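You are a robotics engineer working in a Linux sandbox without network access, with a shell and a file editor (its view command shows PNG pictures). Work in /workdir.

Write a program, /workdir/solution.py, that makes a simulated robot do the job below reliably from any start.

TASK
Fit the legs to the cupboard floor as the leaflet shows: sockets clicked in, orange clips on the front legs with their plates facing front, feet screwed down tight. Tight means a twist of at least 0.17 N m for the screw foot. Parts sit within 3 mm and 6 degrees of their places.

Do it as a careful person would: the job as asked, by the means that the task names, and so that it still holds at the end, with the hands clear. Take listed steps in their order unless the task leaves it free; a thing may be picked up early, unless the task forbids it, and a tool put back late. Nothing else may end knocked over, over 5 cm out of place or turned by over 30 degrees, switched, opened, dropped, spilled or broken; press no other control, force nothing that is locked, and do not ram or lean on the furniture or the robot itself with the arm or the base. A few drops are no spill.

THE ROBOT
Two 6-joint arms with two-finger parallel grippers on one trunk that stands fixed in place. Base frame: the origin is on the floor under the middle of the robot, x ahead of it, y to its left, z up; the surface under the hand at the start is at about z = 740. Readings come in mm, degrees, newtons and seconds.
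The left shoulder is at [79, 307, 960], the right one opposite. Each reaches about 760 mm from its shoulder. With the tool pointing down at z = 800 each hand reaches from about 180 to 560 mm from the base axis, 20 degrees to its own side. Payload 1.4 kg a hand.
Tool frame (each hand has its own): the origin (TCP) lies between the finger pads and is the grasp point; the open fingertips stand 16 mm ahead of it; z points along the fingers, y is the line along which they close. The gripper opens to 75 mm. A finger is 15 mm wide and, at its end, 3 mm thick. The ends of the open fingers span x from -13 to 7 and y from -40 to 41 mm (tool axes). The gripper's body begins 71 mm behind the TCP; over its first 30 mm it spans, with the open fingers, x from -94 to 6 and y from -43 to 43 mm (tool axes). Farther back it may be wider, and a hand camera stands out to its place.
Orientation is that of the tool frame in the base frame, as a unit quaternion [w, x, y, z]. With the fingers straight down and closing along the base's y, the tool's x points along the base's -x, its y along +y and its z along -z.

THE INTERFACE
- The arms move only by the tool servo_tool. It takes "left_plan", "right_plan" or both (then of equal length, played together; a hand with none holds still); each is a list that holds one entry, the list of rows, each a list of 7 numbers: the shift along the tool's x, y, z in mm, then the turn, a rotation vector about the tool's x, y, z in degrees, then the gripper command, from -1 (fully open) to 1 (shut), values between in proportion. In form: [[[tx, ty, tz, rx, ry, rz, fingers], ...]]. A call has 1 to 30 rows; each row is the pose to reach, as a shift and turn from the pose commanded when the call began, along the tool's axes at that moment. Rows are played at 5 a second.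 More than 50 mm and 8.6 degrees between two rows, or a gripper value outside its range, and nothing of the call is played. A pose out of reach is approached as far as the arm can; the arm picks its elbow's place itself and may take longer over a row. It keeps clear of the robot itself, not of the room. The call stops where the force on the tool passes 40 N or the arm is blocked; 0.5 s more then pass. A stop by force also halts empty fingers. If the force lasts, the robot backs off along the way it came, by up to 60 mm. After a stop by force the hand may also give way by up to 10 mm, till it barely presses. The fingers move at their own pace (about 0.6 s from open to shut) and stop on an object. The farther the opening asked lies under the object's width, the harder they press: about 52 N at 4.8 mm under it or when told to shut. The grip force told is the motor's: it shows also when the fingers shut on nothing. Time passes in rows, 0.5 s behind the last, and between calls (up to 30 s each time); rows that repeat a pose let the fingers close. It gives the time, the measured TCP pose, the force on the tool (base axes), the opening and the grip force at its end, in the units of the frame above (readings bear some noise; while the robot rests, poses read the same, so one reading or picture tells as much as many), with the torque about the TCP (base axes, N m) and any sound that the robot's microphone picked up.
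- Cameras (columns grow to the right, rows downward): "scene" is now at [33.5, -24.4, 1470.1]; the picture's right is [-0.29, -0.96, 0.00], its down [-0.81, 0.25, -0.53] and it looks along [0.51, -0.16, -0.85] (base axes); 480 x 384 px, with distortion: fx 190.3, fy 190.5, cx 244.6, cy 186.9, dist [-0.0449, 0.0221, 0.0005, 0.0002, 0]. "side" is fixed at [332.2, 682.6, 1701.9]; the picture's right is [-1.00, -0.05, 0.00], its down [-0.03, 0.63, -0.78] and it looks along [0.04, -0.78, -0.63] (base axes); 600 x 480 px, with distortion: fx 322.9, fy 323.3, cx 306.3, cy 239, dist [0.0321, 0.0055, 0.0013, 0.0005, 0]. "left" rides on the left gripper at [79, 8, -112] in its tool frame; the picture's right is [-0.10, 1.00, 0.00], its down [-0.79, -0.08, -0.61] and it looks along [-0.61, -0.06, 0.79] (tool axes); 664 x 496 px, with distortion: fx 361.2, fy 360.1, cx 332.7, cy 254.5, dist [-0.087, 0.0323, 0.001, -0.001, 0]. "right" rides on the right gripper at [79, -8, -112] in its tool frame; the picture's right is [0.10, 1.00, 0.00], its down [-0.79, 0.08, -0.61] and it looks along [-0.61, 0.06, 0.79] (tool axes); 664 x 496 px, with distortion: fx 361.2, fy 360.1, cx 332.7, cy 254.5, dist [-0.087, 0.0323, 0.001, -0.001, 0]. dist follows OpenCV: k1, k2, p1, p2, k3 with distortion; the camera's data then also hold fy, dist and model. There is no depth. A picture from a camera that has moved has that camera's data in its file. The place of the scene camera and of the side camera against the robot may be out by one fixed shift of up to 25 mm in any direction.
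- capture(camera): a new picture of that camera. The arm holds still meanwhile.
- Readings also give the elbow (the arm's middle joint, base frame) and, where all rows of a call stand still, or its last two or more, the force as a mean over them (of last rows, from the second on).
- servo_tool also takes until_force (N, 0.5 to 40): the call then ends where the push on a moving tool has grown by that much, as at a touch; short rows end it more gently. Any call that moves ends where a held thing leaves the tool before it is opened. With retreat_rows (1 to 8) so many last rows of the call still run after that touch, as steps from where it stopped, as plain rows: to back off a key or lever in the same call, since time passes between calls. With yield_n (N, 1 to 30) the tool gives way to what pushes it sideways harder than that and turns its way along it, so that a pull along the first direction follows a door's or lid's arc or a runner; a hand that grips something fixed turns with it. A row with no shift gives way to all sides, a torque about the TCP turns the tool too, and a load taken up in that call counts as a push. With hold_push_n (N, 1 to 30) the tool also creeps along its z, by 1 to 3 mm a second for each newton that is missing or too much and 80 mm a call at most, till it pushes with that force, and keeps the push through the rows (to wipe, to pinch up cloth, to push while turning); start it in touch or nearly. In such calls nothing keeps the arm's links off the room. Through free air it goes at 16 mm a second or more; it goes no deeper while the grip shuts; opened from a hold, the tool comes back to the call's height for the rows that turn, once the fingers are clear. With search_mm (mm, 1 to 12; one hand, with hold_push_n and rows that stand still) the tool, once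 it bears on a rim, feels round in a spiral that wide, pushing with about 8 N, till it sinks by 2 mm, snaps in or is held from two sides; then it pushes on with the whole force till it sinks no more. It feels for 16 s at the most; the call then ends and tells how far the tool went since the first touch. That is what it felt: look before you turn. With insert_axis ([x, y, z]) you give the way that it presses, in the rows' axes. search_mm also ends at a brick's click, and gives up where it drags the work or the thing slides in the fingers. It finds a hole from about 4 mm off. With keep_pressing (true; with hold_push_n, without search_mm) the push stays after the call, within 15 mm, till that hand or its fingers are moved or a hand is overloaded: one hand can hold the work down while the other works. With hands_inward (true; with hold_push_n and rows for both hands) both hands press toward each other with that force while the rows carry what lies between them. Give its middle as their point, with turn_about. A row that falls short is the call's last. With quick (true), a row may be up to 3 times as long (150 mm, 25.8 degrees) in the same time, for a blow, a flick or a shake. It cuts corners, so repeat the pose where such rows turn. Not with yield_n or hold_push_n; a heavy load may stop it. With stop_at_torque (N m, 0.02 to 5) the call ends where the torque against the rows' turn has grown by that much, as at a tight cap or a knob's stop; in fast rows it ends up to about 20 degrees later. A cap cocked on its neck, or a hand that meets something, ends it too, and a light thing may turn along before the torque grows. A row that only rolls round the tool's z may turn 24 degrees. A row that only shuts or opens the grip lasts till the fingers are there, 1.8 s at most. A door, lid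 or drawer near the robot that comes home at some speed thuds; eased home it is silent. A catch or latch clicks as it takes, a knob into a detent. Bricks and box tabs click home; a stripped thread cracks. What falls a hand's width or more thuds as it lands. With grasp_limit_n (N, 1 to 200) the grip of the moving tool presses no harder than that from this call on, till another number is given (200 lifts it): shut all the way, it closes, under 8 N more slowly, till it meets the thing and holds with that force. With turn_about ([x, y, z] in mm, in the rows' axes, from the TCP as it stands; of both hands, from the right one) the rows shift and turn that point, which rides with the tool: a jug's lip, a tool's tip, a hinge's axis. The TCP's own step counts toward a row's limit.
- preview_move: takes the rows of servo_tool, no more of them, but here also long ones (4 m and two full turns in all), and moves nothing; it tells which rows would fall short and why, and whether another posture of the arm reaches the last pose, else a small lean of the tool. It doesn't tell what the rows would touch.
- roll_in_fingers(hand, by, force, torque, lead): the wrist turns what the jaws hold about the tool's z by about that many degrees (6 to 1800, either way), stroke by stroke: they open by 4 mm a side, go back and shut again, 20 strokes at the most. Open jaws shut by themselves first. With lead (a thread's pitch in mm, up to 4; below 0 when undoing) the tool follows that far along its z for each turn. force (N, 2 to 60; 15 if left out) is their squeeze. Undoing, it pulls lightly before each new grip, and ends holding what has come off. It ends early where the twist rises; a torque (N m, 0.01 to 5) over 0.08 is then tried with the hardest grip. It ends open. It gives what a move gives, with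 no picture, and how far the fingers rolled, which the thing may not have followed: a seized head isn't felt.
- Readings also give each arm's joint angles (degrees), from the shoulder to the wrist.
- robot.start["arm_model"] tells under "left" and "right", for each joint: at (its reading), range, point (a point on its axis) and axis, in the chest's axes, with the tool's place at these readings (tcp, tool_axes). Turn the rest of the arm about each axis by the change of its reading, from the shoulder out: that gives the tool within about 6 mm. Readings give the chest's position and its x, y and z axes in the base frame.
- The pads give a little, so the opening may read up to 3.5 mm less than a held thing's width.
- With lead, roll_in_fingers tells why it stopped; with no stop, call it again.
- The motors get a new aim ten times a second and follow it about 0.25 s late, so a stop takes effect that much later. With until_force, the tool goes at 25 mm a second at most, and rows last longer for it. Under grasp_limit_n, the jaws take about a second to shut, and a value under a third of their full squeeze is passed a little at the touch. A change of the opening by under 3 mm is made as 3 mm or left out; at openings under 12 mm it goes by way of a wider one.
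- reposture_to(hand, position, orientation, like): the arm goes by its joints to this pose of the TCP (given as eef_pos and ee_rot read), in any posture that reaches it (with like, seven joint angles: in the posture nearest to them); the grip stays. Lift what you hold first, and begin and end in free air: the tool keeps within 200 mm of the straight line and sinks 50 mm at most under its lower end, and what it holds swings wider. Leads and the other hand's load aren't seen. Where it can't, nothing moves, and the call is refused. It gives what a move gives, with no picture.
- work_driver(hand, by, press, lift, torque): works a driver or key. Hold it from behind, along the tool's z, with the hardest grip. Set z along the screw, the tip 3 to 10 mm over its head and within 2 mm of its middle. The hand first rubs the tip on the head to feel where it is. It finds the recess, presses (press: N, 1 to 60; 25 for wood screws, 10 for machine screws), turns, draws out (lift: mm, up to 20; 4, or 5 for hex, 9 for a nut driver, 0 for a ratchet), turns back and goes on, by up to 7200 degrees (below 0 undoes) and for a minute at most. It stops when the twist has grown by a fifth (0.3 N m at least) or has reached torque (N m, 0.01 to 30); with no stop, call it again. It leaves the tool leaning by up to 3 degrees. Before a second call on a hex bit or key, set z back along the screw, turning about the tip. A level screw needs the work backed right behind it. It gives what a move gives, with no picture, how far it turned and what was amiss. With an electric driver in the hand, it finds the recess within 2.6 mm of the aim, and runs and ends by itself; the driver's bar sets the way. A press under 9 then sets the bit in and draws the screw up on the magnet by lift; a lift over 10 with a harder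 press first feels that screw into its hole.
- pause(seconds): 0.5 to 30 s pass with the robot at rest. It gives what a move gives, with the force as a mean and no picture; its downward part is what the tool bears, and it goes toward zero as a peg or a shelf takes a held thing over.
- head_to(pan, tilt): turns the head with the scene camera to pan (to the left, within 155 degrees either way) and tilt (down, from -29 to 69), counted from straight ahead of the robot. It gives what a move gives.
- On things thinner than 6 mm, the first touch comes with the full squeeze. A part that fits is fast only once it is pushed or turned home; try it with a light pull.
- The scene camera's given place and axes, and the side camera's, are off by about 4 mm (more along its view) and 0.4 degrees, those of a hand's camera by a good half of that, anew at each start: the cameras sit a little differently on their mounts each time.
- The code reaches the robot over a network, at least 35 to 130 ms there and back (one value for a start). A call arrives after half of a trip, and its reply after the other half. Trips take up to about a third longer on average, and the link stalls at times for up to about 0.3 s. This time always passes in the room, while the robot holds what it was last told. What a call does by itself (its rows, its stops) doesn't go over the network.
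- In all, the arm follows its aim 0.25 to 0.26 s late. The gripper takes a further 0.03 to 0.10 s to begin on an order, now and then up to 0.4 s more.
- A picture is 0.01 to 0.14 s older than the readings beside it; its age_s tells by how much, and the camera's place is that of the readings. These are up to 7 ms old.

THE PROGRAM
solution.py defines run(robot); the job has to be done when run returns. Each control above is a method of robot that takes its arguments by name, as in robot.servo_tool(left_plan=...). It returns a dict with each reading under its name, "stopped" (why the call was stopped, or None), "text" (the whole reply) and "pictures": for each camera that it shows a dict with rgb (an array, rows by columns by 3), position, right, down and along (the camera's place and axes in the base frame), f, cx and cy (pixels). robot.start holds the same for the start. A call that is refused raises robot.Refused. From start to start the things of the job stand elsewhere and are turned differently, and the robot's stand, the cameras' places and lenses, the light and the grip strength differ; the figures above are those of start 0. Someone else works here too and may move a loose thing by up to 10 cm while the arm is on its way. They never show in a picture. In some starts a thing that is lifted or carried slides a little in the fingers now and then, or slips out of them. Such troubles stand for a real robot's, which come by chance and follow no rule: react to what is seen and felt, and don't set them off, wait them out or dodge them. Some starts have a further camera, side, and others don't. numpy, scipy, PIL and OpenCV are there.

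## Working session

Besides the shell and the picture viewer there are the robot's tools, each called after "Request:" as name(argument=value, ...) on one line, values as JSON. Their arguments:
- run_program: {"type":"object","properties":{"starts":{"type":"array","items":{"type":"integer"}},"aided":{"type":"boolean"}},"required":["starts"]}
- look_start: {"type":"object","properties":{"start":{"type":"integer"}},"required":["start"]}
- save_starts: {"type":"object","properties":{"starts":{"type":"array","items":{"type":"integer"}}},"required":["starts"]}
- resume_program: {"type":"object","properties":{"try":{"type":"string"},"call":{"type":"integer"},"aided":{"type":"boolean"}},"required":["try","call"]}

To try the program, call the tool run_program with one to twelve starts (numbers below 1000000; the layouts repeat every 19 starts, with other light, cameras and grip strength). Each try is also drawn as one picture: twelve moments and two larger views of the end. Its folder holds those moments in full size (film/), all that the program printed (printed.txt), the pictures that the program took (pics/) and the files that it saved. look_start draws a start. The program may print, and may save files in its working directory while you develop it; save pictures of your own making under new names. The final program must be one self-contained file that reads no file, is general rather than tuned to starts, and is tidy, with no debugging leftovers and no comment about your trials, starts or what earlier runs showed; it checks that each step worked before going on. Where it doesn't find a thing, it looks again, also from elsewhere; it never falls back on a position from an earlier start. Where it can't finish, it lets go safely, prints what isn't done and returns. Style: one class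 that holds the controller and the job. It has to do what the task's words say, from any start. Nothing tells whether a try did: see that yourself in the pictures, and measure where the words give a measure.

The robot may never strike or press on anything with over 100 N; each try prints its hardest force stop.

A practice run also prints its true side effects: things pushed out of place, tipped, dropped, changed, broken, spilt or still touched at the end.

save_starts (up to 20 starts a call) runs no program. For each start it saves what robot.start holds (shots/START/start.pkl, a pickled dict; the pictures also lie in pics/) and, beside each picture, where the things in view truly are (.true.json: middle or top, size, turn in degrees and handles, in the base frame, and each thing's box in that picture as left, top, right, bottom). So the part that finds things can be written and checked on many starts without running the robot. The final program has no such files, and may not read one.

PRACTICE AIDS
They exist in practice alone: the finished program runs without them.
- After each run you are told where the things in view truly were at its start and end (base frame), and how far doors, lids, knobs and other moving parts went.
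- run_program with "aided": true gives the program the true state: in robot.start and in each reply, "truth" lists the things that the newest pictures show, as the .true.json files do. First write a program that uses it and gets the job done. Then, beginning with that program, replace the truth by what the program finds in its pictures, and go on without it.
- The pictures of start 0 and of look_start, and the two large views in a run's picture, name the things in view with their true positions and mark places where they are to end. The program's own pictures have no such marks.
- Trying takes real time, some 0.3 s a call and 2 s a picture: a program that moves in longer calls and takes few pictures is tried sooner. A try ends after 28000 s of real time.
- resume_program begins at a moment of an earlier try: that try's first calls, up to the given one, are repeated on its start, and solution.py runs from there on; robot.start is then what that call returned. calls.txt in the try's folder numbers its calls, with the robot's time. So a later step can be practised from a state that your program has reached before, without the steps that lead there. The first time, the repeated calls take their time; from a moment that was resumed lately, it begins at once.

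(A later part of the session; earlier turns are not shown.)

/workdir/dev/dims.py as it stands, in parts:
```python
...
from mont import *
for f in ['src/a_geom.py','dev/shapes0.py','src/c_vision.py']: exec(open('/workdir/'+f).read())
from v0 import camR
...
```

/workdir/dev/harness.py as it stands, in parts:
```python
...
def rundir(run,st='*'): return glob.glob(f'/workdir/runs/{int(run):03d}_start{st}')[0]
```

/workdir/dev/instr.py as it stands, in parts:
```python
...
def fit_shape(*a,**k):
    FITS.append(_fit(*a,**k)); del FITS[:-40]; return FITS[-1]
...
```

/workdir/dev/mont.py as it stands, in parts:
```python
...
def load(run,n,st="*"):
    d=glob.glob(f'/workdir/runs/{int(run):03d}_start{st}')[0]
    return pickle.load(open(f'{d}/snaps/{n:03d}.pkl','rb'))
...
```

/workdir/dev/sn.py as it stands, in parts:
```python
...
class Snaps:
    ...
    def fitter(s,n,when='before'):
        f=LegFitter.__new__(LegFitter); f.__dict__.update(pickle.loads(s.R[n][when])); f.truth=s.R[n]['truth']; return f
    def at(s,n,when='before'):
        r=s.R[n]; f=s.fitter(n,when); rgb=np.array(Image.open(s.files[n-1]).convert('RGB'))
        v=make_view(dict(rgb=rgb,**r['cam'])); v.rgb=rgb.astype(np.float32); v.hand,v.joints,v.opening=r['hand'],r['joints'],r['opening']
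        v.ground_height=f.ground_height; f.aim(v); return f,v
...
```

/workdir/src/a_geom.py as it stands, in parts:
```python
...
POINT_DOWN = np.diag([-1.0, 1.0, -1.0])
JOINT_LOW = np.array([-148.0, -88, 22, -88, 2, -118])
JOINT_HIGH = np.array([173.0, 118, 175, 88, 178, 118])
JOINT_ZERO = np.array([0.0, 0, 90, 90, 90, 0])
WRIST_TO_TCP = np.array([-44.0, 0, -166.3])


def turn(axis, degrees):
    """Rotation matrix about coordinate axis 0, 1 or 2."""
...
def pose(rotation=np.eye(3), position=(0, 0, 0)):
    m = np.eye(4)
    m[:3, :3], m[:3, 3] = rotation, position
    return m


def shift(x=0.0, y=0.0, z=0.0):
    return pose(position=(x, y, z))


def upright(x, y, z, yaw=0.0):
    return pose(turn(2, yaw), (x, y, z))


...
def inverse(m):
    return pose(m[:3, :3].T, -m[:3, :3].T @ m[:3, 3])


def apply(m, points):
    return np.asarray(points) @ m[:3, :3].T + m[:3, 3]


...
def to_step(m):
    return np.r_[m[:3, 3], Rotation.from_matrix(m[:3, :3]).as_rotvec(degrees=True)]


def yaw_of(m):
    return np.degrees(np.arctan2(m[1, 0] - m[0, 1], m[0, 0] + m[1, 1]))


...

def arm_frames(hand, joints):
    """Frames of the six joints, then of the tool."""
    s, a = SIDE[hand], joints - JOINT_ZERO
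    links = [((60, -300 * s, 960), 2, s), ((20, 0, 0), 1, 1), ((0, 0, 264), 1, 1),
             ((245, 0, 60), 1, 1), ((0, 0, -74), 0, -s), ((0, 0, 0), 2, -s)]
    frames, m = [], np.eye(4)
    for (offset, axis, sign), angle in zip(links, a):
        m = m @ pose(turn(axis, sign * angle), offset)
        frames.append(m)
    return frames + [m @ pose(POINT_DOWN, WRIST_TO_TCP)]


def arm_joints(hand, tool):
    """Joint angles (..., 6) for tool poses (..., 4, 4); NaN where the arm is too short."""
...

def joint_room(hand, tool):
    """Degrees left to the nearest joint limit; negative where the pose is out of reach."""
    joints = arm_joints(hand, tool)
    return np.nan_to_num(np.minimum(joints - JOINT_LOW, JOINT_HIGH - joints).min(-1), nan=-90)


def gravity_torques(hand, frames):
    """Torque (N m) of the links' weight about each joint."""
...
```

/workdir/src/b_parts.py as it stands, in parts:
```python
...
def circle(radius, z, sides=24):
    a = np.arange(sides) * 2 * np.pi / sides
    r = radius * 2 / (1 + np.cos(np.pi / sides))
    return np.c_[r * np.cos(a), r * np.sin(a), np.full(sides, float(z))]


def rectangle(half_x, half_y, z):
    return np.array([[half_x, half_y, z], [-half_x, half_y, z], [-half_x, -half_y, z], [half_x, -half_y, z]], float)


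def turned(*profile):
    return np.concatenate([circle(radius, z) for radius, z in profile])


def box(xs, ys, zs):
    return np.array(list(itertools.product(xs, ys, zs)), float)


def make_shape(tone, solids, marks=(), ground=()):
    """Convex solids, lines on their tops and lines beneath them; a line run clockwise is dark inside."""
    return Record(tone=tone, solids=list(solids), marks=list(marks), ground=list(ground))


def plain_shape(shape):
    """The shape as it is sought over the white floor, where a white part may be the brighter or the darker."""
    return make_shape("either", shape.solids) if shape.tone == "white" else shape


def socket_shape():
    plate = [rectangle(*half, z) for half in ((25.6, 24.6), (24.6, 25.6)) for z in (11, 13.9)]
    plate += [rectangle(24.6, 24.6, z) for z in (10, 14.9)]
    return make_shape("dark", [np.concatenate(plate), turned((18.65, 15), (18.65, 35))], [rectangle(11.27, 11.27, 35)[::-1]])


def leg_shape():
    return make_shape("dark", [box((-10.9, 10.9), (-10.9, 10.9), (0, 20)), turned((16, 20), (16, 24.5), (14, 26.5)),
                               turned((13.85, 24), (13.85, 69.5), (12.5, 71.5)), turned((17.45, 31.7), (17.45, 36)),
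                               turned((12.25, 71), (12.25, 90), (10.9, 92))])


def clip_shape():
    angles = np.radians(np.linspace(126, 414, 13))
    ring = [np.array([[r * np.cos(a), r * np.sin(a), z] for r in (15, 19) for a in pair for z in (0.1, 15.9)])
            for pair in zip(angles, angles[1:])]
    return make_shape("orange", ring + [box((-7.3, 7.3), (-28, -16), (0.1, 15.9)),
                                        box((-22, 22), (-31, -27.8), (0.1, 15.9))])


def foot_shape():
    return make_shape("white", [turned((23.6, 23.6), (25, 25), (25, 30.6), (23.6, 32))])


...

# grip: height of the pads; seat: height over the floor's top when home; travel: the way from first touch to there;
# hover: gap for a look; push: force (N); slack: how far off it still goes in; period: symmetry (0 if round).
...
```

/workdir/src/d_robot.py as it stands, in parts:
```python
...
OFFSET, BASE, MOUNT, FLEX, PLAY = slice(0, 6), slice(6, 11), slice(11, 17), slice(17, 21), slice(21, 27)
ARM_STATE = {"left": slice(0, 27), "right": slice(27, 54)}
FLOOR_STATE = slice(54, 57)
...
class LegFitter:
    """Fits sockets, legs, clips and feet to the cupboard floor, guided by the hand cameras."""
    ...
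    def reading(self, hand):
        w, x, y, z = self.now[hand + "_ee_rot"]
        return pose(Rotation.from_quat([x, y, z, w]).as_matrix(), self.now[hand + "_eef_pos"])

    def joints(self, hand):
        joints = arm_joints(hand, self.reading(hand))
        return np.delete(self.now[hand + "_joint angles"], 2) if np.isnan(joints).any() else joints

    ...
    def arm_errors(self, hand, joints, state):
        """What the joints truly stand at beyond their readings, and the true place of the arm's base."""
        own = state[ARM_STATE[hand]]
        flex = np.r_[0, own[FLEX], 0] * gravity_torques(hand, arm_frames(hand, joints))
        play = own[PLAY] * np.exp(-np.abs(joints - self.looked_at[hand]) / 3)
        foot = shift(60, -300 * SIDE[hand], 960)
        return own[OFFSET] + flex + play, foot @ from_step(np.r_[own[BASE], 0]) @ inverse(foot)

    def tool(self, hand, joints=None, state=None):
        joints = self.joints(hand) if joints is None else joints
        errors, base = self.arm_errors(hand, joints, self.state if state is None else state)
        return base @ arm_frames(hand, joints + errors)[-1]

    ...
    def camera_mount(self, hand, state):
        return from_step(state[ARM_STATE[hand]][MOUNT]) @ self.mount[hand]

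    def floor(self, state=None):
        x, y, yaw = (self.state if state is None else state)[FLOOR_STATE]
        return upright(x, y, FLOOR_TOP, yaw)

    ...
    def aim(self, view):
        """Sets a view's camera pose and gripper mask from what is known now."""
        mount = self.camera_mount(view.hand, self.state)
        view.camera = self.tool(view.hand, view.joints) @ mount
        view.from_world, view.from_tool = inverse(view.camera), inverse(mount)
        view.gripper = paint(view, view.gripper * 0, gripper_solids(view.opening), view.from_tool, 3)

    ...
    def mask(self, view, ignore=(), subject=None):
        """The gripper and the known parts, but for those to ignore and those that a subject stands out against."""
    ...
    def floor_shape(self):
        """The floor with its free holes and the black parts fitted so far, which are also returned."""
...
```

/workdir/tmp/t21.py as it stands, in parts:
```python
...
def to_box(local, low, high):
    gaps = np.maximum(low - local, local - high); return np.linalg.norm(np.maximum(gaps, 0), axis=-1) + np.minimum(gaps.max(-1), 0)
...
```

```bash
cd /workdir && for s in 2 8 11 13 16; do awk '/^PLAN/{c=($2=="clip")} c' runs/016_start$s/log.txt | grep -E "PUSH|INSPECT" | cut -c1-150; done; awk '/^PLAN/{c=($2=="clip")} c' runs/016_start16/log.txt | tail -17 | cut -c1-170
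```

```text
  PUSH 14 rel [-0.7 -0.1 -0.9] yaw 2.0 tilt 0.2 snap # 304
  INSPECT p84 clip 0 True sup 0.99 n 73 [ 0.1  0.2 -0.6 -0.5  0.2  0.1] z -0.6 yaw 2.1 true ([237.0, -10.0, 807.0], -84.0, 0) -86.0
  PUSH 14 rel [ 1.  -1.7 -0.8] yaw 2.0 tilt 0.7 snap # 321
  INSPECT p89 clip 1 True sup 1.00 n 60 [ 0.1 -0.7 -1.5 -0.3  0.2  0.2] z -1.5 yaw 2.2 true ([251.0, -220.0, 807.0], -84.0, 0) -86.0
  PUSH 14 rel [-0.4  0.1 -1.2] yaw 2.2 tilt 0.3 snap # 291
  INSPECT p72 clip 0 True sup 0.99 n 74 [-0.   0.2 -1.8 -0.5 -0.  -0. ] z -1.8 yaw 2.2 true ([212.0, 141.0, 807.0], -85.0, 0) -87.0
  PUSH 14 rel [-0.2 -0.1 -1.4] yaw 2.0 tilt 0.2 snap # 314
  INSPECT p77 clip 1 True sup 1.00 n 69 [-0.1  0.1 -2.1 -0.5 -0.  -0.1] z -2.1 yaw 1.9 true ([221.0, -69.0, 807.0], -85.0, 0) -87.0
  PUSH 14 rel [-0.2  0.  -0.5] yaw 2.0 tilt 0.3 snap # 283
  INSPECT p81 clip 0 True sup 0.99 n 79 [-0.2  0.1 -1.5 -0.5 -0.1 -0.1] z -1.5 yaw 1.9 true ([361.0, -71.0, 807.0], 10.0, 0) 8.0
  PUSH 14 rel [0.1 1.2 0.3] yaw 1.7 tilt 0.9 snap # 310
  INSPECT p87 clip 1 True sup 1.00 n 94 [ 0.4  1.3 -0.3 -0.  -0.2  0. ] z -0.3 yaw 1.8 true ([570.0, -42.0, 807.0], 10.0, 0) 8.0
  PUSH 14 rel [-0.4  0.6 -0.8] yaw 2.1 tilt 0.2 snap # 247
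  INSPECT p68 clip 0 True sup 1.00 n 72 [ 0.   0.6 -1.5 -0.5  0.1  0.2] z -1.5 yaw 2.2 true ([349.0, 31.0, 807.0], -90.0, 0) -92.0
  PUSH 14 rel [-0.1 -0.3 -1.4] yaw 1.9 tilt 0.0 snap # 268
  INSPECT p73 clip 1 True sup 1.00 n 66 [ 0.1 -0.7 -1.4 -0.8 -0.  -0.5] z -1.4 yaw 1.5 true ([342.0, -179.0, 807.0], -91.0, 0) -92.0
  PUSH 14 rel [-0.6  0.2 -1.4] yaw 2.1 tilt 0.2 snap # 369
  INSPECT p101 clip 1 True sup 0.99 n 83 [-0.2  0.6 -1.8 -0.7 -0.  -0.1] z -1.8 yaw 2.0 true ([391.0, -77.0, 807.0], -91.0, 0) -93.0
  PUSH 14 rel [ 0.2  1.7 -1.2] yaw 1.8 tilt 0.5 snap # 394
  INSPECT p107 clip 0 True sup 1.00 n 76 [-0.4  1.4 -0.6 -0.2  0.  -2.7] z -0.6 yaw -0.9 true ([402.0, 133.0, 807.0], -94.0, 0) -93.0
   locate p102 clip sup 0.97 n 206 [  1.4 -11.8  -0.3] -0.9 true ([541.0, -241.0, 748.0], -111.0, 0)
   locate p103 clip sup 0.97 n 205 [ 0.6 -1.7 -0.4] 0.0 true ([541.0, -241.0, 748.0], -111.0, 0)
   settle True [-0.3 -0.  -1.1] [-0.  -0.2 -0. ]  # 380
  #381 t=487.3 servo r {'grasp_limit_n': 200} F [0.3, -0.9, -0.9] Tz 0.01 w 35.4 59.4 | 
   held p104 True sup 0.98/1 n 130 [ 0.5  0.1 -1.1 -0.2 -0.   0.1  0.2]
PICKED right clip w 35.4 # 383 488.6
   held p105 True sup 0.99/1 n 131 [-0.1  0.   0.3 -0.1 -0.3  0.   0.1]
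   measure p105 r sup 0.95 n 431 surprise 0.9 [-0.3  0.5  0.6  0.1  0.1 -0.1]
   settle True [0.5 0.3 0.3] [-0.  0.  0.] rel [-0.4  0.4 61.3] yaw 2.0 tilt 0.0 # 386
   held p106 True sup 0.98/1 n 131 [-0.   0.   0.  -0.  -0.   0.   0.1]
   measure p106 r sup 0.96 n 423 surprise 2.7 [ 0.3  0.6 -0.2 -0.   0.   0. ]
   settle True [-0.1  0.9  1.6] [-0.2 -0.4 -0.1] rel [-1.   0.  59.6] yaw 2.2 tilt 0.4 # 393
  #394 t=505.3 servo r {'until_force': 14} F [-3.1, -4.6, 1.1] Tz -0.01 w 35.4 60.3 | stopped in row 25 (right hand): the force on the tool changed by as much as was aske
  PUSH 14 rel [ 0.2  1.7 -1.2] yaw 1.8 tilt 0.5 snap # 394
   measure p107 r sup 0.94 n 483 surprise 2.1 [ 0.2  0.  -1.  -0.  -0.  -0. ]
  INSPECT p107 clip 0 True sup 1.00 n 76 [-0.4  1.4 -0.6 -0.2  0.  -2.7] z -0.6 yaw -0.9 true ([402.0, 133.0, 807.0], -94.0, 0) -93.0
CHECKPOINT 397 508.2 foot [0, 1, 2, 3]
```

```bash
cd /workdir && sed -n 250,312p runs/016_start13/log.txt | grep -v "^  #" | cut -c1-150; cat > tmp/t29.py <<'EOF'
exec(open('/workdir/dev/sn.py').read())
S=Snaps(16,13)
for n in (80,81,82,83,84,86,88,90,91,92):
    f=S.fitter(n); r=S.R[n]; h=r['hand']; print(n,h,r['joints'],np.delete(f.now[h+'_joint angles'],2),f.now[h+'_eef_pos'],f.tool(h,r['joints'])[:3,3],f.now[h+'_contact_force'],f.state[FLOOR_STATE],[(x['centre'],x['yaw']) for x in f.truth if 'floor' in x['name']])
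print(f.state[:27])
EOF
python3 tmp/t29.py
```

```text
   measure p79 l sup 0.97 n 455 surprise 1.0 [-0.2 -0.1 -0.2 -0.1  0.   0.2]
   settle True [-0.1 -0.   0.1] [-0.1  0.2 -0.3] rel [-0.  -0.2 27.8] yaw 0.3 tilt 0.2 # 291
   held p80 True sup 0.96/1 n 79 [ 0.2  0.1 -0.2  0.   0.1 -0.  -0.2]
   measure p80 l sup 0.98 n 474 surprise 4.0 [ 1.  -0.8  0.1 -0.1 -0.1 -0.1]
   settle True [0.1 0.2 0.1] [-0.1  0.1  0. ] rel [-0.3  0.1 24.8] yaw 0.0 tilt 0.1 # 295
  PUSH 8 rel [-0.2 -0.4 16.4] yaw 0.2 tilt 0.1 snap # 296
   measure p81 l sup 0.96 n 457 surprise 1.5 [-0.1  0.3  0.5  0.  -0.  -0.1]
  INSPECT p81 foot 2 True sup 0.90 n 114 [-0.  -0.4  0.4  0.7 -0.4  0. ] z 16.1 yaw 0.0 true ([517.0, 25.0, 864.0], 39.0, 0) -92.0
STROKES (2, 'left') left 30.0 37.5 -97.5
   measure p82 l sup 0.34 n 210 surprise 2.4 [ 2.2 -0.9 -1.  -0.1 -0.2 -0. ]
   measure p82 l sup 0.50 n 268 surprise 7.1 [ 7.7 15.2  7.9  1.1 -0.6  0.3]
   measure p83 l sup 0.97 n 507 surprise 1.4 [ 0.7  0.5  1.  -0.  -0.1  0.1]
   measure p83 l sup 0.30 n 455 surprise 1.3 [ 1.5 -0.6  0.5  0.  -0.1  5.2]
   measure p83 l sup 0.31 n 556 surprise 1.8 [-9.6 -8.1  0.8 -0.1 -0.2  0.1]
   measure p83 l sup 0.28 n 468 surprise 0.9 [-1.   0.4  1.   0.1 -0.2  0.1]
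   measure p83 l sup 0.26 n 395 surprise 0.9 [ 2.9 -6.7  1.2  0.1 -0.1  0. ]
SETBACK the cupboard floor was not where it had been # 304 p 83 391.4
CHECKPOINT 304 391.4 foot [0, 1, 2, 3]
STROKES (2, None) left 30.0 37.5 -97.5
   measure p84 l sup 0.35 n 231 surprise 2.3 [ 2.7  0.4 -0.2  0.1 -0.2  0. ]
   measure p84 l sup 0.36 n 239 surprise 1.7 [ 5.1  3.3  0.6  0.1 -0.1  1.2]
   measure p85 l sup 0.96 n 504 surprise 1.2 [ 0.9  0.1  1.4  0.1 -0.1  0. ]
   measure p85 l sup 0.31 n 553 surprise 1.7 [-9.5 -8.5  1.3  0.  -0.2 -0. ]
   measure p85 l sup 0.32 n 455 surprise 1.5 [ 1.7 -1.   1.   0.1 -0.1  5. ]
   measure p85 l sup 0.28 n 463 surprise 1.0 [-0.8  0.2  1.3  0.1 -0.2  0. ]
   measure p85 l sup 0.27 n 391 surprise 1.2 [ 3.  -6.8  1.6  0.2 -0.1 -0.2]
SETBACK the cupboard floor was not where it had been # 308 p 85 398.0
CHECKPOINT 308 398.0 foot [0, 1, 2, 3]
STROKES (2, None) left 30.0 37.5 -97.5
   measure p86 l sup 0.34 n 250 surprise 2.5 [ 1.9  1.4 -0.3  0.1 -0.2  0.3]
   measure p86 l sup 0.51 n 311 surprise 9.0 [ 8.2 13.7 10.3  1.4 -0.6  0.3]
   measure p87 l sup 0.97 n 540 surprise 1.1 [10.2  0.3  1.   0.1 -0.  -0.1]
   measure p87 l sup 0.24 n 494 surprise 0.7 [-1.8  2.4  0.8  0.1 -0.1 -0. ]
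   measure p87 l sup 0.33 n 467 surprise 1.3 [10.8  9.1  0.5  0.1  0.  -0. ]
   measure p87 l sup 0.31 n 561 surprise 1.5 [-10.1  -8.5   1.1   0.   -0.2  -0.1]
   measure p87 l sup 0.25 n 383 surprise 0.8 [ 2.1 -6.8  1.1  0.1 -0.1 -0. ]
SETBACK the cupboard floor was not where it had been # 312 p 87 404.9
CHECKPOINT 312 404.9 foot [0, 1, 2, 3]
STROKES (2, None) left 30.0 37.5 -97.5
   measure p88 l sup 0.30 n 221 surprise 1.8 [ 1.8 -1.5 -1.1 -0.1 -0.  -0.1]
   measure p88 l sup 0.38 n 232 surprise 1.8 [ 5.3  3.3  0.5  0.1 -0.1  1.5]
   measure p89 l sup 0.97 n 535 surprise 0.9 [10.1  0.1  0.4  0.  -0.  -0.1]
   measure p89 l sup 0.32 n 458 surprise 1.1 [10.7  8.7 -0.   0.1  0.  -0. ]
   measure p89 l sup 0.25 n 493 surprise 0.5 [-1.8  2.4  0.5  0.1 -0.  -0. ]
   measure p89 l sup 0.31 n 571 surprise 1.3 [-10.5   1.2   0.5  -0.   -0.1  -0.1]
   measure p89 l sup 0.26 n 370 surprise 0.7 [ 2.1 -7.3  0.6  0.  -0.1 -0.1]
SETBACK the cupboard floor was not where it had been # 316 p 89 411.9
CHECKPOINT 316 411.9 foot [0, 1, 2, 3]
STROKES (2, None) left 30.0 37.5 -97.5
   measure p90 l sup 0.43 n 268 surprise 4.4 [ 3.   2.7  5.1  0.7 -0.4  0. ]
   measure p90 l sup 1.00 n 307 surprise 6.6 [ 4.4 10.3  7.7  1.2 -0.8  0.3]
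   settle True [ 0.9  0.1 -0.3] [-0.2 -0.2 -0.2]  # 321
   measure p91 l sup 0.46 n 326 surprise 5.0 [-3.1 -3.7 -4.4 -0.7  0.4  0.2]
   measure p91 l sup 0.97 n 319 surprise 4.9 [-3.4 -4.1 -4.8 -0.6  0.4  0.1]
  INSPECT p91 foot 2 True sup 0.81 n 113 [ 0.5 -0.6 -0.2  0.5  0.4  0. ] z 15.9 yaw 0.0 true ([517.0, 25.0, 864.0], 39.0, 0) -92.0
   settle True [-0.6  0.6  0.3] [ 0.2 -0.1  0. ]  # 323
   settle True [-0.9  0.9 -2.1] [-0.3  0.3  0.2]  # 329
   measure p92 l sup 0.98 n 348 surprise 3.7 [ 1.2 -2.4 -0.3 -0.1 -0.  -0.3]
  INSPECT p92 foot 2 True sup 0.85 n 114 [ 0.4 -0.5  0.3  0.5  0.4 -0. ] z 14.7 yaw -0.0 true ([517.0, 25.0, 863.0], -95.0, 0) -92.0
80 left [31.2 45.8 60.2 46.7 88.6  1.2] [31.2 45.8 60.2 46.6 88.7  1.1] [513.3, 20.1, 900.7] [509.5  31.7 894. ] [-6.2, 3.5, -1.5] [425.1 -73.  -91.4] [([429.0, -77.0, 749.0], -92.0)]
81 left [31.4 45.7 60.5 46.2 88.8  1.2] [31.4 45.7 60.5 46.2 88.8  1.2] [513.0, 18.6, 900.4] [509.7  30.9 893.7] [-0.9, 2.0, -2.0] [425.1 -73.1 -91.4] [([429.0, -77.0, 749.0], -92.0)]
82 left [ 36.2  62.   24.9  79.7 117.4  73. ] [ 36.2  62.1  24.7  79.9 117.4  73.1] [517.0, 14.2, 919.8] [511.9  26.  914.3] [-3.4, 2.8, -0.8] [425.2 -72.9 -91.5] [([429.0, -77.0, 749.0], -92.0)]
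83 left [56.6 25.  66.9 74.7 98.9 43.5] [56.6 25.  66.8 74.8 99.  43.5] [278.6, -39.5, 1007.5] [ 278.   -26.9 1002. ] [2.0, -4.2, 2.1] [425.2 -72.9 -91.5] [([429.0, -77.0, 749.0], -92.0)]
84 left [ 36.3  62.5  24.5  79.9 117.4  73.2] [ 36.3  62.5  24.6  79.8 117.4  73.2] [516.6, 12.7, 916.9] [511.5  24.6 911.4] [-5.6, 4.8, -1.7] [426.  -72.8 -91.3] [([429.0, -77.0, 749.0], -92.0)]
86 left [ 36.4  63.1  24.1  80.3 117.3  72.9] [ 36.4  63.3  23.6  80.6 117.4  73. ] [515.4, 12.9, 913.7] [510.3  24.8 908.3] [-0.3, 0.4, -1.5] [425.7 -73.1 -91.3] [([429.0, -77.0, 749.0], -92.0)]
88 left [ 36.4  62.4  24.2  79.8 117.2  73. ] [ 36.5  62.9  23.1  80.5 117.3  73.1] [516.6, 10.9, 919.5] [511.4  22.8 913.9] [-4.9, 2.9, 0.0] [425.3 -73.2 -91.3] [([429.0, -77.0, 749.0], -92.0)]
90 left [ 36.3  61.6  27.   78.9 117.1  72.9] [ 36.3  62.   26.4  79.2 117.1  73. ] [514.2, 14.2, 912.8] [509.   26.2 907.5] [0.9, -0.3, -2.3] [425.1 -73.2 -91.3] [([429.0, -77.0, 749.0], -92.0)]
91 left [ 36.1  60.6  33.9  72.6 118.   73.8] [ 36.1  60.5  34.1  72.5 118.   73.8] [520.7, 14.2, 892.4] [514.6  26.4 882. ] [-7.2, 5.5, -1.2] [429.6 -74.4 -91.3] [([429.0, -77.0, 749.0], -92.0)]
92 left [ 36.   59.5  37.8  70.7 117.6  73.4] [ 36.   59.4  37.9  70.7 117.6  73.4] [516.8, 17.1, 884.4] [511.5  28.8 878.5] [4.9, -4.2, 0.7] [428.5 -72.9 -91.2] [([429.0, -77.0, 749.0], -92.0)]
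[-0.3  0.   0.1  2.5  0.4 -2.4  3.  -0.4 -2.2  0.3 -0.8  0.6  1.4  3.7  0.1  0.   0.1  0.1  0.   0.4  1.   0.   0.  -0.1 -0.  -0.  -0. ]
```

```bash
cd /workdir && cat > tmp/t30.py <<'EOF'
exec(open('/workdir/dev/sn.py').read())
S=pickle.load(open('shots/13/start.pkl','rb')); m=S['arm_model']['left']
print([j['range'] for j in (m['joints'] if 'joints' in m else m)])
# surprises against the elbow and wrist angles
import re
rows=[]
for st in (1,2,8,11,13,16):
    N=Snaps(16,st); seen=set()
    for l in open(N.d+'/log.txt'):
        g=re.match(r'   measure p(\d+) \w sup (\S+) n (\d+) surprise (\S+)',l)
        if g and int(g[1])>20 and int(g[1]) not in seen:
            seen.add(int(g[1])); rows.append([*N.R[int(g[1])]['joints'],float(g[2]),float(g[4]),st,int(g[1])])
A=np.array(rows)
for j,edges in ((2,[20,28,32,36,40,45,50,60,90,130,150,180]),(3,[-60,0,20,40,60,70,75,80,90])):
    for a,b in zip(edges,edges[1:]):
        s=(A[:,j]>=a)&(A[:,j]<b)
        if s.any(): print(j,a,b,s.sum(),'sup',np.percentile(A[s,6],[0,50]).round(2).tolist(),'surprise',np.percentile(A[s,7],[50,90,100]))
print(A[(A[:,6]<.75)|(A[:,7]>4.6)])
EOF
python3 tmp/t30.py
```

```text
Traceback (most recent call last):
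  File "/workdir/tmp/t30.py", line 3, in <module>
    print([j['range'] for j in (m['joints'] if 'joints' in m else m)])
           ~^^^^^^^^^
TypeError: string indices must be integers, not 'str'
```

```bash
cd /workdir && sed -i "s/^print(\[j\['range'\].*/print({k:(v if k=='range' else 0) for k,v in m.items()} if 'range' in m else str(m)[:900])/" tmp/t30.py && python3 tmp/t30.py
```

```text
{'at': 0, 'range': [[-148.0, 173.0], [-88.0, 118.0], [0.0, 0.0], [2.0, 175.0], [-88.0, 88.0], [2.0, 178.0], [-118.0, 118.0]], 'point': 0, 'axis': 0, 'slides': 0, 'tcp': 0, 'tool_axes': 0}
2 20 28 8 sup [0.3, 0.39] surprise [2.3 3.2 4.4]
2 32 36 4 sup [0.38, 0.44] surprise [2.9 4.6 5. ]
2 36 40 13 sup [0.9, 0.99] surprise [1.6 2.9 3.7]
2 40 45 28 sup [0.89, 0.99] surprise [1.6 2.4 3.5]
2 45 50 11 sup [0.94, 0.98] surprise [1.2 2.4 2.8]
2 50 60 84 sup [0.83, 0.98] surprise [1.7 3.  4.4]
2 60 90 212 sup [0.0, 0.97] surprise [1.7 3.1 4.4]
2 90 130 218 sup [0.0, 0.97] surprise [1.6 2.6 6. ]
2 130 150 7 sup [0.91, 0.98] surprise [2.1 3.6 4.4]
3 -60 0 1 sup [0.99, 0.99] surprise [3. 3. 3.]
3 0 20 11 sup [0.86, 0.94] surprise [1.6 2.5 4.1]
3 20 40 108 sup [0.27, 0.98] surprise [2.1 3.  4.7]
3 40 60 234 sup [0.63, 0.96] surprise [1.6 2.9 6. ]
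3 60 70 161 sup [0.0, 0.99] surprise [1.5 2.7 3.8]
3 70 75 34 sup [0.38, 0.98] surprise [1.4 3.  5. ]
3 75 80 24 sup [0.3, 0.95] surprise [1.1 2.2 4.4]
3 80 90 12 sup [0.34, 0.82] surprise [0.7 1.8 2.5]
[[ 63.6 -22.6 124.   76.6  95.7  61.1   0.7   1.2   1.   58. ]
 [ 63.3 -24.2 125.   76.8  95.9  60.8   0.7   1.    1.   62. ]
 [ 63.8 -24.5 125.1  76.9  95.7  61.2   0.7   1.1   1.   66. ]
 [ 64.2 -23.7 124.8  76.7  95.9  61.8   0.7   0.8   1.   69. ]
 [ 63.6 -24.8 125.3  76.9  95.5  61.3   0.7   0.4   1.   72. ]
 [ 63.9 -23.7 124.5  77.2  95.8  62.1   0.7   0.7   1.   76. ]
 [ 63.6 -23.8 124.5  76.9  95.6  61.4   0.7   0.9   1.   79. ]
 [  0.8  32.7  73.4  64.9  93.9  29.7   0.    0.    2.   31. ]
 [ -8.1 -15.4 127.4  63.6  91.   21.    0.    0.    2.   33. ]
 [-14.4  -5.  118.2  66.5  89.4 -74.6   0.    0.    2.   34. ]
 [ 39.   22.1 102.2  36.1  85.6 -17.3   0.9   4.7   2.   58. ]
 [ 70.1  44.6  69.3  54.1  97.9  53.4   0.6   2.3   8.   47. ]
 [ 70.2  44.   67.7  56.6  98.4  53.4   0.7   1.9   8.   48. ]
 [ 30.8  40.2  62.2  65.7  98.9  53.3   0.    0.    8.  147. ]
 [  0.   31.7  74.9  61.9  92.1  30.1   0.    0.    8.  149. ]
 [-15.   -4.1 117.4  64.4  88.4 -73.8   0.    0.    8.  152. ]
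 [  0.3  32.2  74.5  64.5  95.7  28.7   0.    0.    8.  157. ]
 [ 20.5  50.9  70.3  37.9  92.5   7.3   0.3   2.4  11.   21. ]
 [ 27.8  55.   62.8  33.5 102.4  23.1   0.3   2.4  11.   34. ]
 [ 46.3  41.4  85.4  38.2  81.9 -20.8   0.4   2.6  11.   44. ]
 [ 33.5  14.3 109.   42.9  85.2  -8.3   1.    6.   11.  131. ]
 [ 16.3  37.7  93.2  26.  102.   22.    0.4   0.3  13.   32. ]
 [ 36.2  62.   24.9  79.7 117.4  73.    0.3   2.4  13.   82. ]
 [ 36.3  62.5  24.5  79.9 117.4  73.2   0.3   2.3  13.   84. ]
 [ 36.4  63.1  24.1  80.3 117.3  72.9   0.3   2.5  13.   86. ]
 [ 36.4  62.4  24.2  79.8 117.2  73.    0.3   1.8  13.   88. ]
 [ 36.3  61.6  27.   78.9 117.1  72.9   0.4   4.4  13.   90. ]
 [ 36.1  60.6  33.9  72.6 118.   73.8   0.5   5.   13.   91. ]
 [-14.9  -5.  117.7  64.2  92.6 -73.5   0.    0.   16.   26. ]
 [-13.8  -4.9 119.1  63.3  88.5 -76.1   0.    0.   16.   34. ]
 [ 35.4  24.1 104.3  28.9  95.6  11.4   0.8   4.7  16.   64. ]
 [-14.9  -5.1 117.7  64.3  92.5 -74.    0.    0.   16.   94. ]
 [ 23.8  58.6  32.   74.1 115.7  63.2   0.4   1.3  16.  114. ]
 [ 23.8  61.5  32.8  71.1 116.1  63.5   0.4   3.7  16.  115. ]
 [ 39.5  36.9  76.6  63.5  92.1 -42.4   0.7   1.6  16.  135. ]
 [ 39.6  36.9  77.2  62.6  92.2 -42.4   0.7   1.7  16.  136. ]
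 [ 39.5  36.9  78.   61.7  92.2 -42.7   0.7   1.2  16.  138. ]]
```

```bash
cd /workdir && cat > tmp/t31.py <<'EOF'
exec(open('/workdir/dev/sn.py').read())
for st,n0,ns in ((13,81,(82,84,86,88,90,91,92,93)),(16,113,(114,115,116,117))):
    S=Snaps(16,st); f0=S.fitter(n0,'after')
    for n in ns:
        f,v=S.at(n); h=v.hand; f.state=f0.state.copy(); f.state[ARM_STATE[h]][PLAY]=0; f.aim(v)
        shape,shown=f.floor_shape(); mask=f.mask(v,shown)
        def cam(e): 
            err,base=f.arm_errors(h,v.joints,f.state); return inverse(base@arm_frames(h,v.joints+err+e)[-1]@f.camera_mount(h,f.state))@f.floor()
        best=None
        for j,s in itertools.product(range(6),(-2,-1,1,2)):
            fit=fit_shape(v,shape,cam,np.eye(6)*1.5**2,mask,np.eye(6)[j]*s,(11,7,5,3,2.5))
            if best is None or fit.support>best.support: best=fit
        out=[]
        for j in range(6):
            sd=np.full(6,.12); sd[j]=2; fit=fit_shape(v,shape,cam,np.diag(sd**2),mask,best.x,(5,3,2.5)); out.append(f'{fit.x[j]:.1f}/{np.sqrt(np.sum((fit.x/sd)**2)):.1f}')
        print(st,n,v.joints,round(best.support,2),best.x.round(2).tolist(),' '.join(out),f.now[h+'_contact_force'],gravity_torques(h,arm_frames(h,v.joints)).round(2)[3:5].tolist())
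EOF
python3 tmp/t31.py
```

```text
13 82 [ 36.2  62.   24.9  79.7 117.4  73. ] 0.97 [-0.15, -0.2, 2.89, 0.08, -0.24, 0.04] -0.2/13.9 1.8/7.9 2.8/2.3 1.5/9.2 -0.4/14.0 -0.1/13.9 [-3.4, 2.8, -0.8] [0.31, -0.17]
13 84 [ 36.3  62.5  24.5  79.9 117.4  73.2] 0.98 [-0.08, -0.18, 3.05, 0.13, -0.3, -0.06] -0.1/15.2 1.5/10.3 3.1/2.4 1.7/9.9 -0.4/15.1 -0.2/15.1 [-5.6, 4.8, -1.7] [0.3, -0.17]
13 86 [ 36.4  63.1  24.1  80.3 117.3  72.9] 0.97 [0.06, -0.39, 3.52, -0.15, -0.15, 0.12] -0.0/15.1 1.3/11.0 3.1/2.6 1.6/10.1 -0.5/14.9 -0.0/15.1 [-0.3, 0.4, -1.5] [0.29, -0.17]
13 88 [ 36.4  62.4  24.2  79.8 117.2  73. ] 0.44 [-5.91, -0.37, 0.88, -0.09, -9.68, -3.19] -0.2/6.8 1.6/5.9 2.5/1.9 1.9/4.4 0.1/8.1 -1.4/6.3 [-4.9, 2.9, 0.0] [0.32, -0.17]
13 90 [ 36.3  61.6  27.   78.9 117.1  72.9] 0.98 [0.11, -0.32, 2.3, -0.23, -0.16, -0.01] 0.1/9.2 0.7/7.3 1.8/1.8 0.9/6.4 -0.4/9.0 -0.0/9.2 [0.9, -0.3, -2.3] [0.29, -0.17]
13 91 [ 36.1  60.6  33.9  72.6 118.   73.8] 0.99 [0.25, -0.97, 1.75, -0.9, -0.09, -0.13] 0.2/1.6 -0.1/2.4 0.2/2.3 0.2/2.0 -0.3/2.0 -0.0/2.4 [-7.2, 5.5, -1.2] [0.3, -0.17]
13 92 [ 36.   59.5  37.8  70.7 117.6  73.4] 0.99 [0.0, -0.33, 0.72, -0.29, 0.02, -0.04] -0.0/1.2 -0.0/1.2 0.2/0.7 0.2/0.4 -0.0/1.2 0.0/1.2 [4.9, -4.2, 0.7] [0.28, -0.17]
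13 93 [ 36.4  58.9  38.4  70.1 117.7  73.5] 0.98 [-0.02, -0.46, 0.81, -0.43, 0.03, -0.04] -0.1/0.9 -0.1/0.9 0.1/0.9 0.1/0.5 0.0/1.0 0.0/1.0 [-5.6, 4.2, -0.9] [0.29, -0.17]
16 114 [ 23.8  58.6  32.   74.1 115.7  63.2] 0.96 [-0.1, 0.14, 1.61, 0.39, -0.04, -0.15] -0.1/10.9 0.9/8.4 2.1/1.8 1.3/6.5 -0.1/10.9 -0.3/10.7 [-8.5, 3.7, -2.5] [0.35, -0.16]
16 115 [ 23.8  61.5  32.8  71.1 116.1  63.5] 0.98 [0.03, -0.7, 1.4, -0.56, -0.01, -0.09] -0.0/2.3 -0.1/2.3 0.4/1.6 0.3/0.6 -0.1/2.3 -0.0/2.3 [-5.6, 3.0, -1.5] [0.33, -0.16]
16 116 [ 23.7  60.   36.9  69.4 115.7  63.3] 1.0 [-0.12, -0.58, 0.95, -0.39, -0.15, -0.26] -0.1/2.1 -0.1/2.0 0.2/2.0 0.3/1.0 -0.1/2.3 -0.1/2.1 [-8.3, 4.5, -1.4] [0.31, -0.16]
16 117 [ 23.7  59.3  38.5  68.1 115.6  63.4] 0.99 [0.08, -0.15, 0.25, 0.05, 0.01, -0.15] 0.1/1.8 -0.1/1.9 0.2/1.7 0.2/1.1 0.0/1.9 -0.2/1.6 [-5.0, 3.2, -0.8] [0.32, -0.16]
```

```bash
cd /workdir && cat > tmp/t32.py <<'EOF'
exec(open('/workdir/dev/sn.py').read())
for st in (13,16,2):
    f=open(rundir(16,st)+'/calls.pkl','rb'); F=LegFitter(Record(start=pickle.load(f)[2])); n=0; D=[]
    while True:
        try: name,k,o=pickle.load(f)
        except EOFError: break
        if name!='capture': F.now.update(o); last=k; continue
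        n+=1; h=k['camera']; p=o['pictures'][h]; C=pose(Rotation.from_matrix(np.c_[p['right'],p['down'],p['along']]).as_matrix(),p['position'])
        e=to_step(inverse(F.reading(h)@F.mount[h])@C); D.append((n,np.linalg.norm(e[:3]),np.linalg.norm(e[3:]),F.joints(h)[2]))
        if (st,n) in((13,82),(13,90),(16,114)): print(st,n,e,p.get('age_s'),list(o),o['text'][:200])
    D=np.array(D); print(st,np.percentile(D[:,1],[50,90,99]).round(2).tolist(),np.percentile(D[:,2],[50,90,99]).round(2).tolist()); print(D[np.argsort(-D[:,1])[:8]].T)
EOF
python3 tmp/t32.py
```

```text
13 82 [ 0.2  0.5 -0.6 -0.1  0.1 -0. ] 0.037 ['stopped', 'text', 'taken', 'truth', 'pictures'] taken
13 90 [ 0.4 -0.  -0.8  0.   0.1  0.1] 0.036 ['stopped', 'text', 'taken', 'truth', 'pictures'] taken
13 [0.6, 1.08, 1.66] [0.13, 0.19, 0.25]
[[ 37.   39.   91.   15.   38.   26.  121.  107. ]
 [  1.9   1.8   1.6   1.5   1.5   1.4   1.4   1.3]
 [  0.1   0.1   0.1   0.2   0.1   0.2   0.2   0.2]
 [ 89.9  91.   33.9 106.6  91.7  57.1 128.   59.6]]
16 114 [-0.  -0.2  0.7  0.1  0.   0.3] 0.027 ['stopped', 'text', 'taken', 'truth', 'pictures'] taken
16 [0.63, 1.15, 1.47] [0.12, 0.2, 0.28]
[[ 57.  122.   11.  116.   30.   74.   56.   15. ]
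 [  1.6   1.5   1.5   1.3   1.3   1.3   1.3   1.3]
 [  0.2   0.2   0.1   0.2   0.2   0.3   0.1   0.1]
 [ 90.8  42.4  82.6  36.9  69.2  55.5  90.1 106.2]]
2 [0.63, 1.39, 1.75] [0.13, 0.21, 0.26]
[[ 98.   16.   11.   92.   34.   14.   96.  101. ]
 [  1.9   1.8   1.7   1.6   1.6   1.5   1.5   1.5]
 [  0.1   0.2   0.2   0.2   0.2   0.2   0.1   0.1]
 [102.2  78.4  82.1 108.3 118.2  63.9 101.8 102.7]]
```

```bash
cd /workdir && cp -r src tmp/src_run16 && python3 - <<'EOF'
import re
def sub(fn,a,b):
    s=open(fn).read(); assert s.count(a)==1,(fn,a,s.count(a)); open(fn,'w').write(s.replace(a,b))
sub('src/a_geom.py','JOINT_LOW = np.array([-148.0, -88, 22,','JOINT_LOW = np.array([-148.0, -88, 30,')
sub('src/a_geom.py','''def joint_room(hand, tool):
    """Degrees left to the nearest joint limit; negative where the pose is out of reach."""
    joints = arm_joints(hand, tool)
    return np.nan_to_num(np.minimum(joints - JOINT_LOW, JOINT_HIGH - joints).min(-1), nan=-90)


''','')
sub('src/a_geom.py','''def yaw_of(m):
    return np.degrees(np.arctan2(m[1, 0] - m[0, 1], m[0, 0] + m[1, 1]))
''','''def yaw_of(m):
    return np.degrees(np.arctan2(m[1, 0], m[0, 0]))
''')
sub('src/a_geom.py','''def arm_frames(hand, joints):''','''def to_box(points, low, high):
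    """Distance from points to a box; negative inside it."""
    gaps = np.maximum(np.subtract(low, points), np.subtract(points, high))
    return np.linalg.norm(np.maximum(gaps, 0), axis=-1) + np.minimum(gaps.max(-1), 0)


def to_post(points, x, y, radius, top):
    """Distance from points to an upright cylinder; negative inside it."""
    across, over = np.hypot(points[..., 0] - x, points[..., 1] - y) - radius, points[..., 2] - top
    return np.hypot(np.maximum(across, 0), np.maximum(over, 0)) + np.minimum(np.maximum(across, over), 0)


def shelf_gap(eyes, sights):
    """How far ahead of the robot's shelf these lines of sight pass."""
    reaches = [(z - eyes[..., 2]) / np.minimum(sights[..., 2], -1e-6) for z in (SHELF_LOW[2], SHELF_HIGH[2])]
    gaps = [np.where(reach > 0, eyes[..., 0] + reach * sights[..., 0] - SHELF_HIGH[0], np.inf) for reach in reaches]
    return np.where(sights[..., 2] < 0, np.minimum(*gaps), np.inf)


def arm_frames(hand, joints):''')
sub('src/a_geom.py','''WRIST_TO_TCP = np.array([-44.0, 0, -166.3])
''','''WRIST_TO_TCP = np.array([-44.0, 0, -166.3])
SHELF_LOW, SHELF_HIGH = (-200, -470, 810), (168, 470, 861)  # the robot's own shelf, which carries the arms
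''')
s=open('src/b_parts.py').read()
a=s.index('def plain_shape'); b=s.index('def socket_shape')
s=s[:a]+s[b:]
s=s.replace('''    return make_shape("dark", [np.concatenate(plate), turned((18.65, 15), (18.65, 35))], [rectangle(11.27, 11.27, 35)[::-1]])
''','''    solids = [np.concatenate(plate), turned((18.65, 15), (18.65, 35))]
    return make_shape("dark", solids, [rectangle(11.27, 11.27, 35)[::-1]])
''')
s=s.replace('''    return make_shape("white", [turned((23.6, 23.6), (25, 25), (25, 30.6), (23.6, 32))])
''','''    """Against the white floor a foot may be the brighter or the darker."""
    solids = [turned((25, 24), (25, 30.3), (23.8, 32)), turned((17.05, 0), (17.05, 24))]
    return make_shape("either", solids, [circle(23.6, 32)])
''')
a=s.index('# grip: height of the pads')
s=s[:a]+'''def make_kind(name, shape, rough=None, extras=(), **facts):
    """A kind of part as it stands upright.

    rough: its shape from afar; extras: solids left out of the shape; tiers: radii and tops that it stays within;
    width, grip: its width and height where the pads take it; period: its symmetry in degrees, 0 if round;
    seat: its height over the floor's top when home; travel: the way from first touch to there;
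    hover: the gap left for a look; push: the force (N) that brings it home; slack: how far off it still goes in.
    """
    return Record(name=name, shape=shape, rough=rough or shape, solids=shape.solids + list(extras), tilt=0, **facts)


def resting(kind, tilt):
    """Pose of a part that is tilted by so much and touches the ground under its middle."""
    tilted = pose(turn(0, tilt)) @ shift(z=-kind.height / 2)
    return shift(z=-apply(tilted, np.concatenate(kind.solids))[:, 2].min()) @ tilted


def fallen(name, tilt, righted, **changes):
    """A kind of part as it lies at a tilt; from there a hand turns it to the tilt righted."""
    kind = KINDS[name]
    shape = make_shape(kind.shape.tone, kind.shape.solids)
    changes.update(tilt=tilt, righted=righted, shape=shape, rough=shape, tiers=[(max(kind.height / 2, 35), 28)],
                   probes=probes((14, 8, 50, range(0, 360, 30))), period=kind.period if tilt == 180 else 360)
    return Record(**{**vars(kind), **changes})


KINDS = {kind.name: kind for kind in (
    make_kind("socket", socket_shape(), extras=[box((-20, 20), (-20, 20), (0, 10))], tiers=[(33, 15), (19, 35)],
              count=4, height=35, width=38, opening=62, grip=28, period=90,
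              seat=-10, travel=10, hover=25, push=22, slack=1.1,
              probes=probes((13, 20, 42, range(-90, 91, 30)), (35, 8, 38, [140, 180, 220]), (33, 13, 40, [-110, 110]))),
    make_kind("leg", leg_shape(), tiers=[(17.5, 36), (14, 92)],
              count=4, height=92, width=28, opening=56, grip=56, period=90,
              seat=5, travel=20, hover=25, push=14, slack=1.1,
              probes=probes(*[(z, 6, 22, [-90, 90]) for z in (10, 30, 50, 70, 88)], (92, 3, 21, [160, 200]),
                            (0, 5, 25, [-20, 20]))),
    make_kind("clip", clip_shape(), tiers=[(36, 16)],
              count=2, height=16, width=37, opening=60, grip=12.5, period=360,
              seat=41, travel=56, hover=14, push=14, slack=2.5,
              probes=probes((10, 16, 46, range(0, 360, 30)))),
    make_kind("foot", foot_shape(), rough=make_shape("white", foot_shape().solids[:1]), tiers=[(25, 32)],
              count=4, height=32, width=50, opening=74, grip=27, period=0,
              seat=74.3, travel=22.7, hover=14, push=8, slack=1.6,
              probes=probes((30, 18, 32, range(90, 271, 30)), (25, 18, 34, range(-60, 61, 30)))))}
FALLEN = [fallen("socket", 108, 0, grip=12.5, width=51, opening=74), fallen("leg", 95.5, 0, grip=50),
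          fallen("socket", 180, 100, grip=12.5, width=51, opening=74), fallen("clip", 90, 0, grip=8),
          fallen("foot", 72, 0), fallen("foot", 180, 95, grip=10, width=34, opening=62)]
THREAD_START, THREAD_PITCH = 15.7, 4.0  # a foot rests this far over its seat before it is turned
'''
open('src/b_parts.py','w').write(s)
EOF
grep -n "tone" src/c_vision.py
```

```text
116:    if shape.tone != "dark":
121:def contrast_of(view, tone, front, back):
123:    if tone == "orange":
127:    return np.abs(contrast) if tone == "either" else contrast
130:def find_edges(view, tone, pixels, normals, reach):
134:    steps = contrast_of(view, tone, spots + normals[:, None], spots - normals[:, None])
152:        offsets, contrast = find_edges(view, shape.tone, pixels, normals, reach)
176:    steps = contrast_of(view, shape.tone, spots + 1.5 * normals[:, None], spots - 1.5 * normals[:, None])[..., 0]
182:def probe_contrast(view, tone, inside, outside):
187:    contrast[seen] = contrast_of(view, tone, *(p[seen][:, None] for p in pixels))[:, 0] * (-1 if tone == "dark" else 1)
204:        contrast, seen = probe_contrast(view, kind.shape.tone, points[:, :, 0], points[:, :, 1])
```

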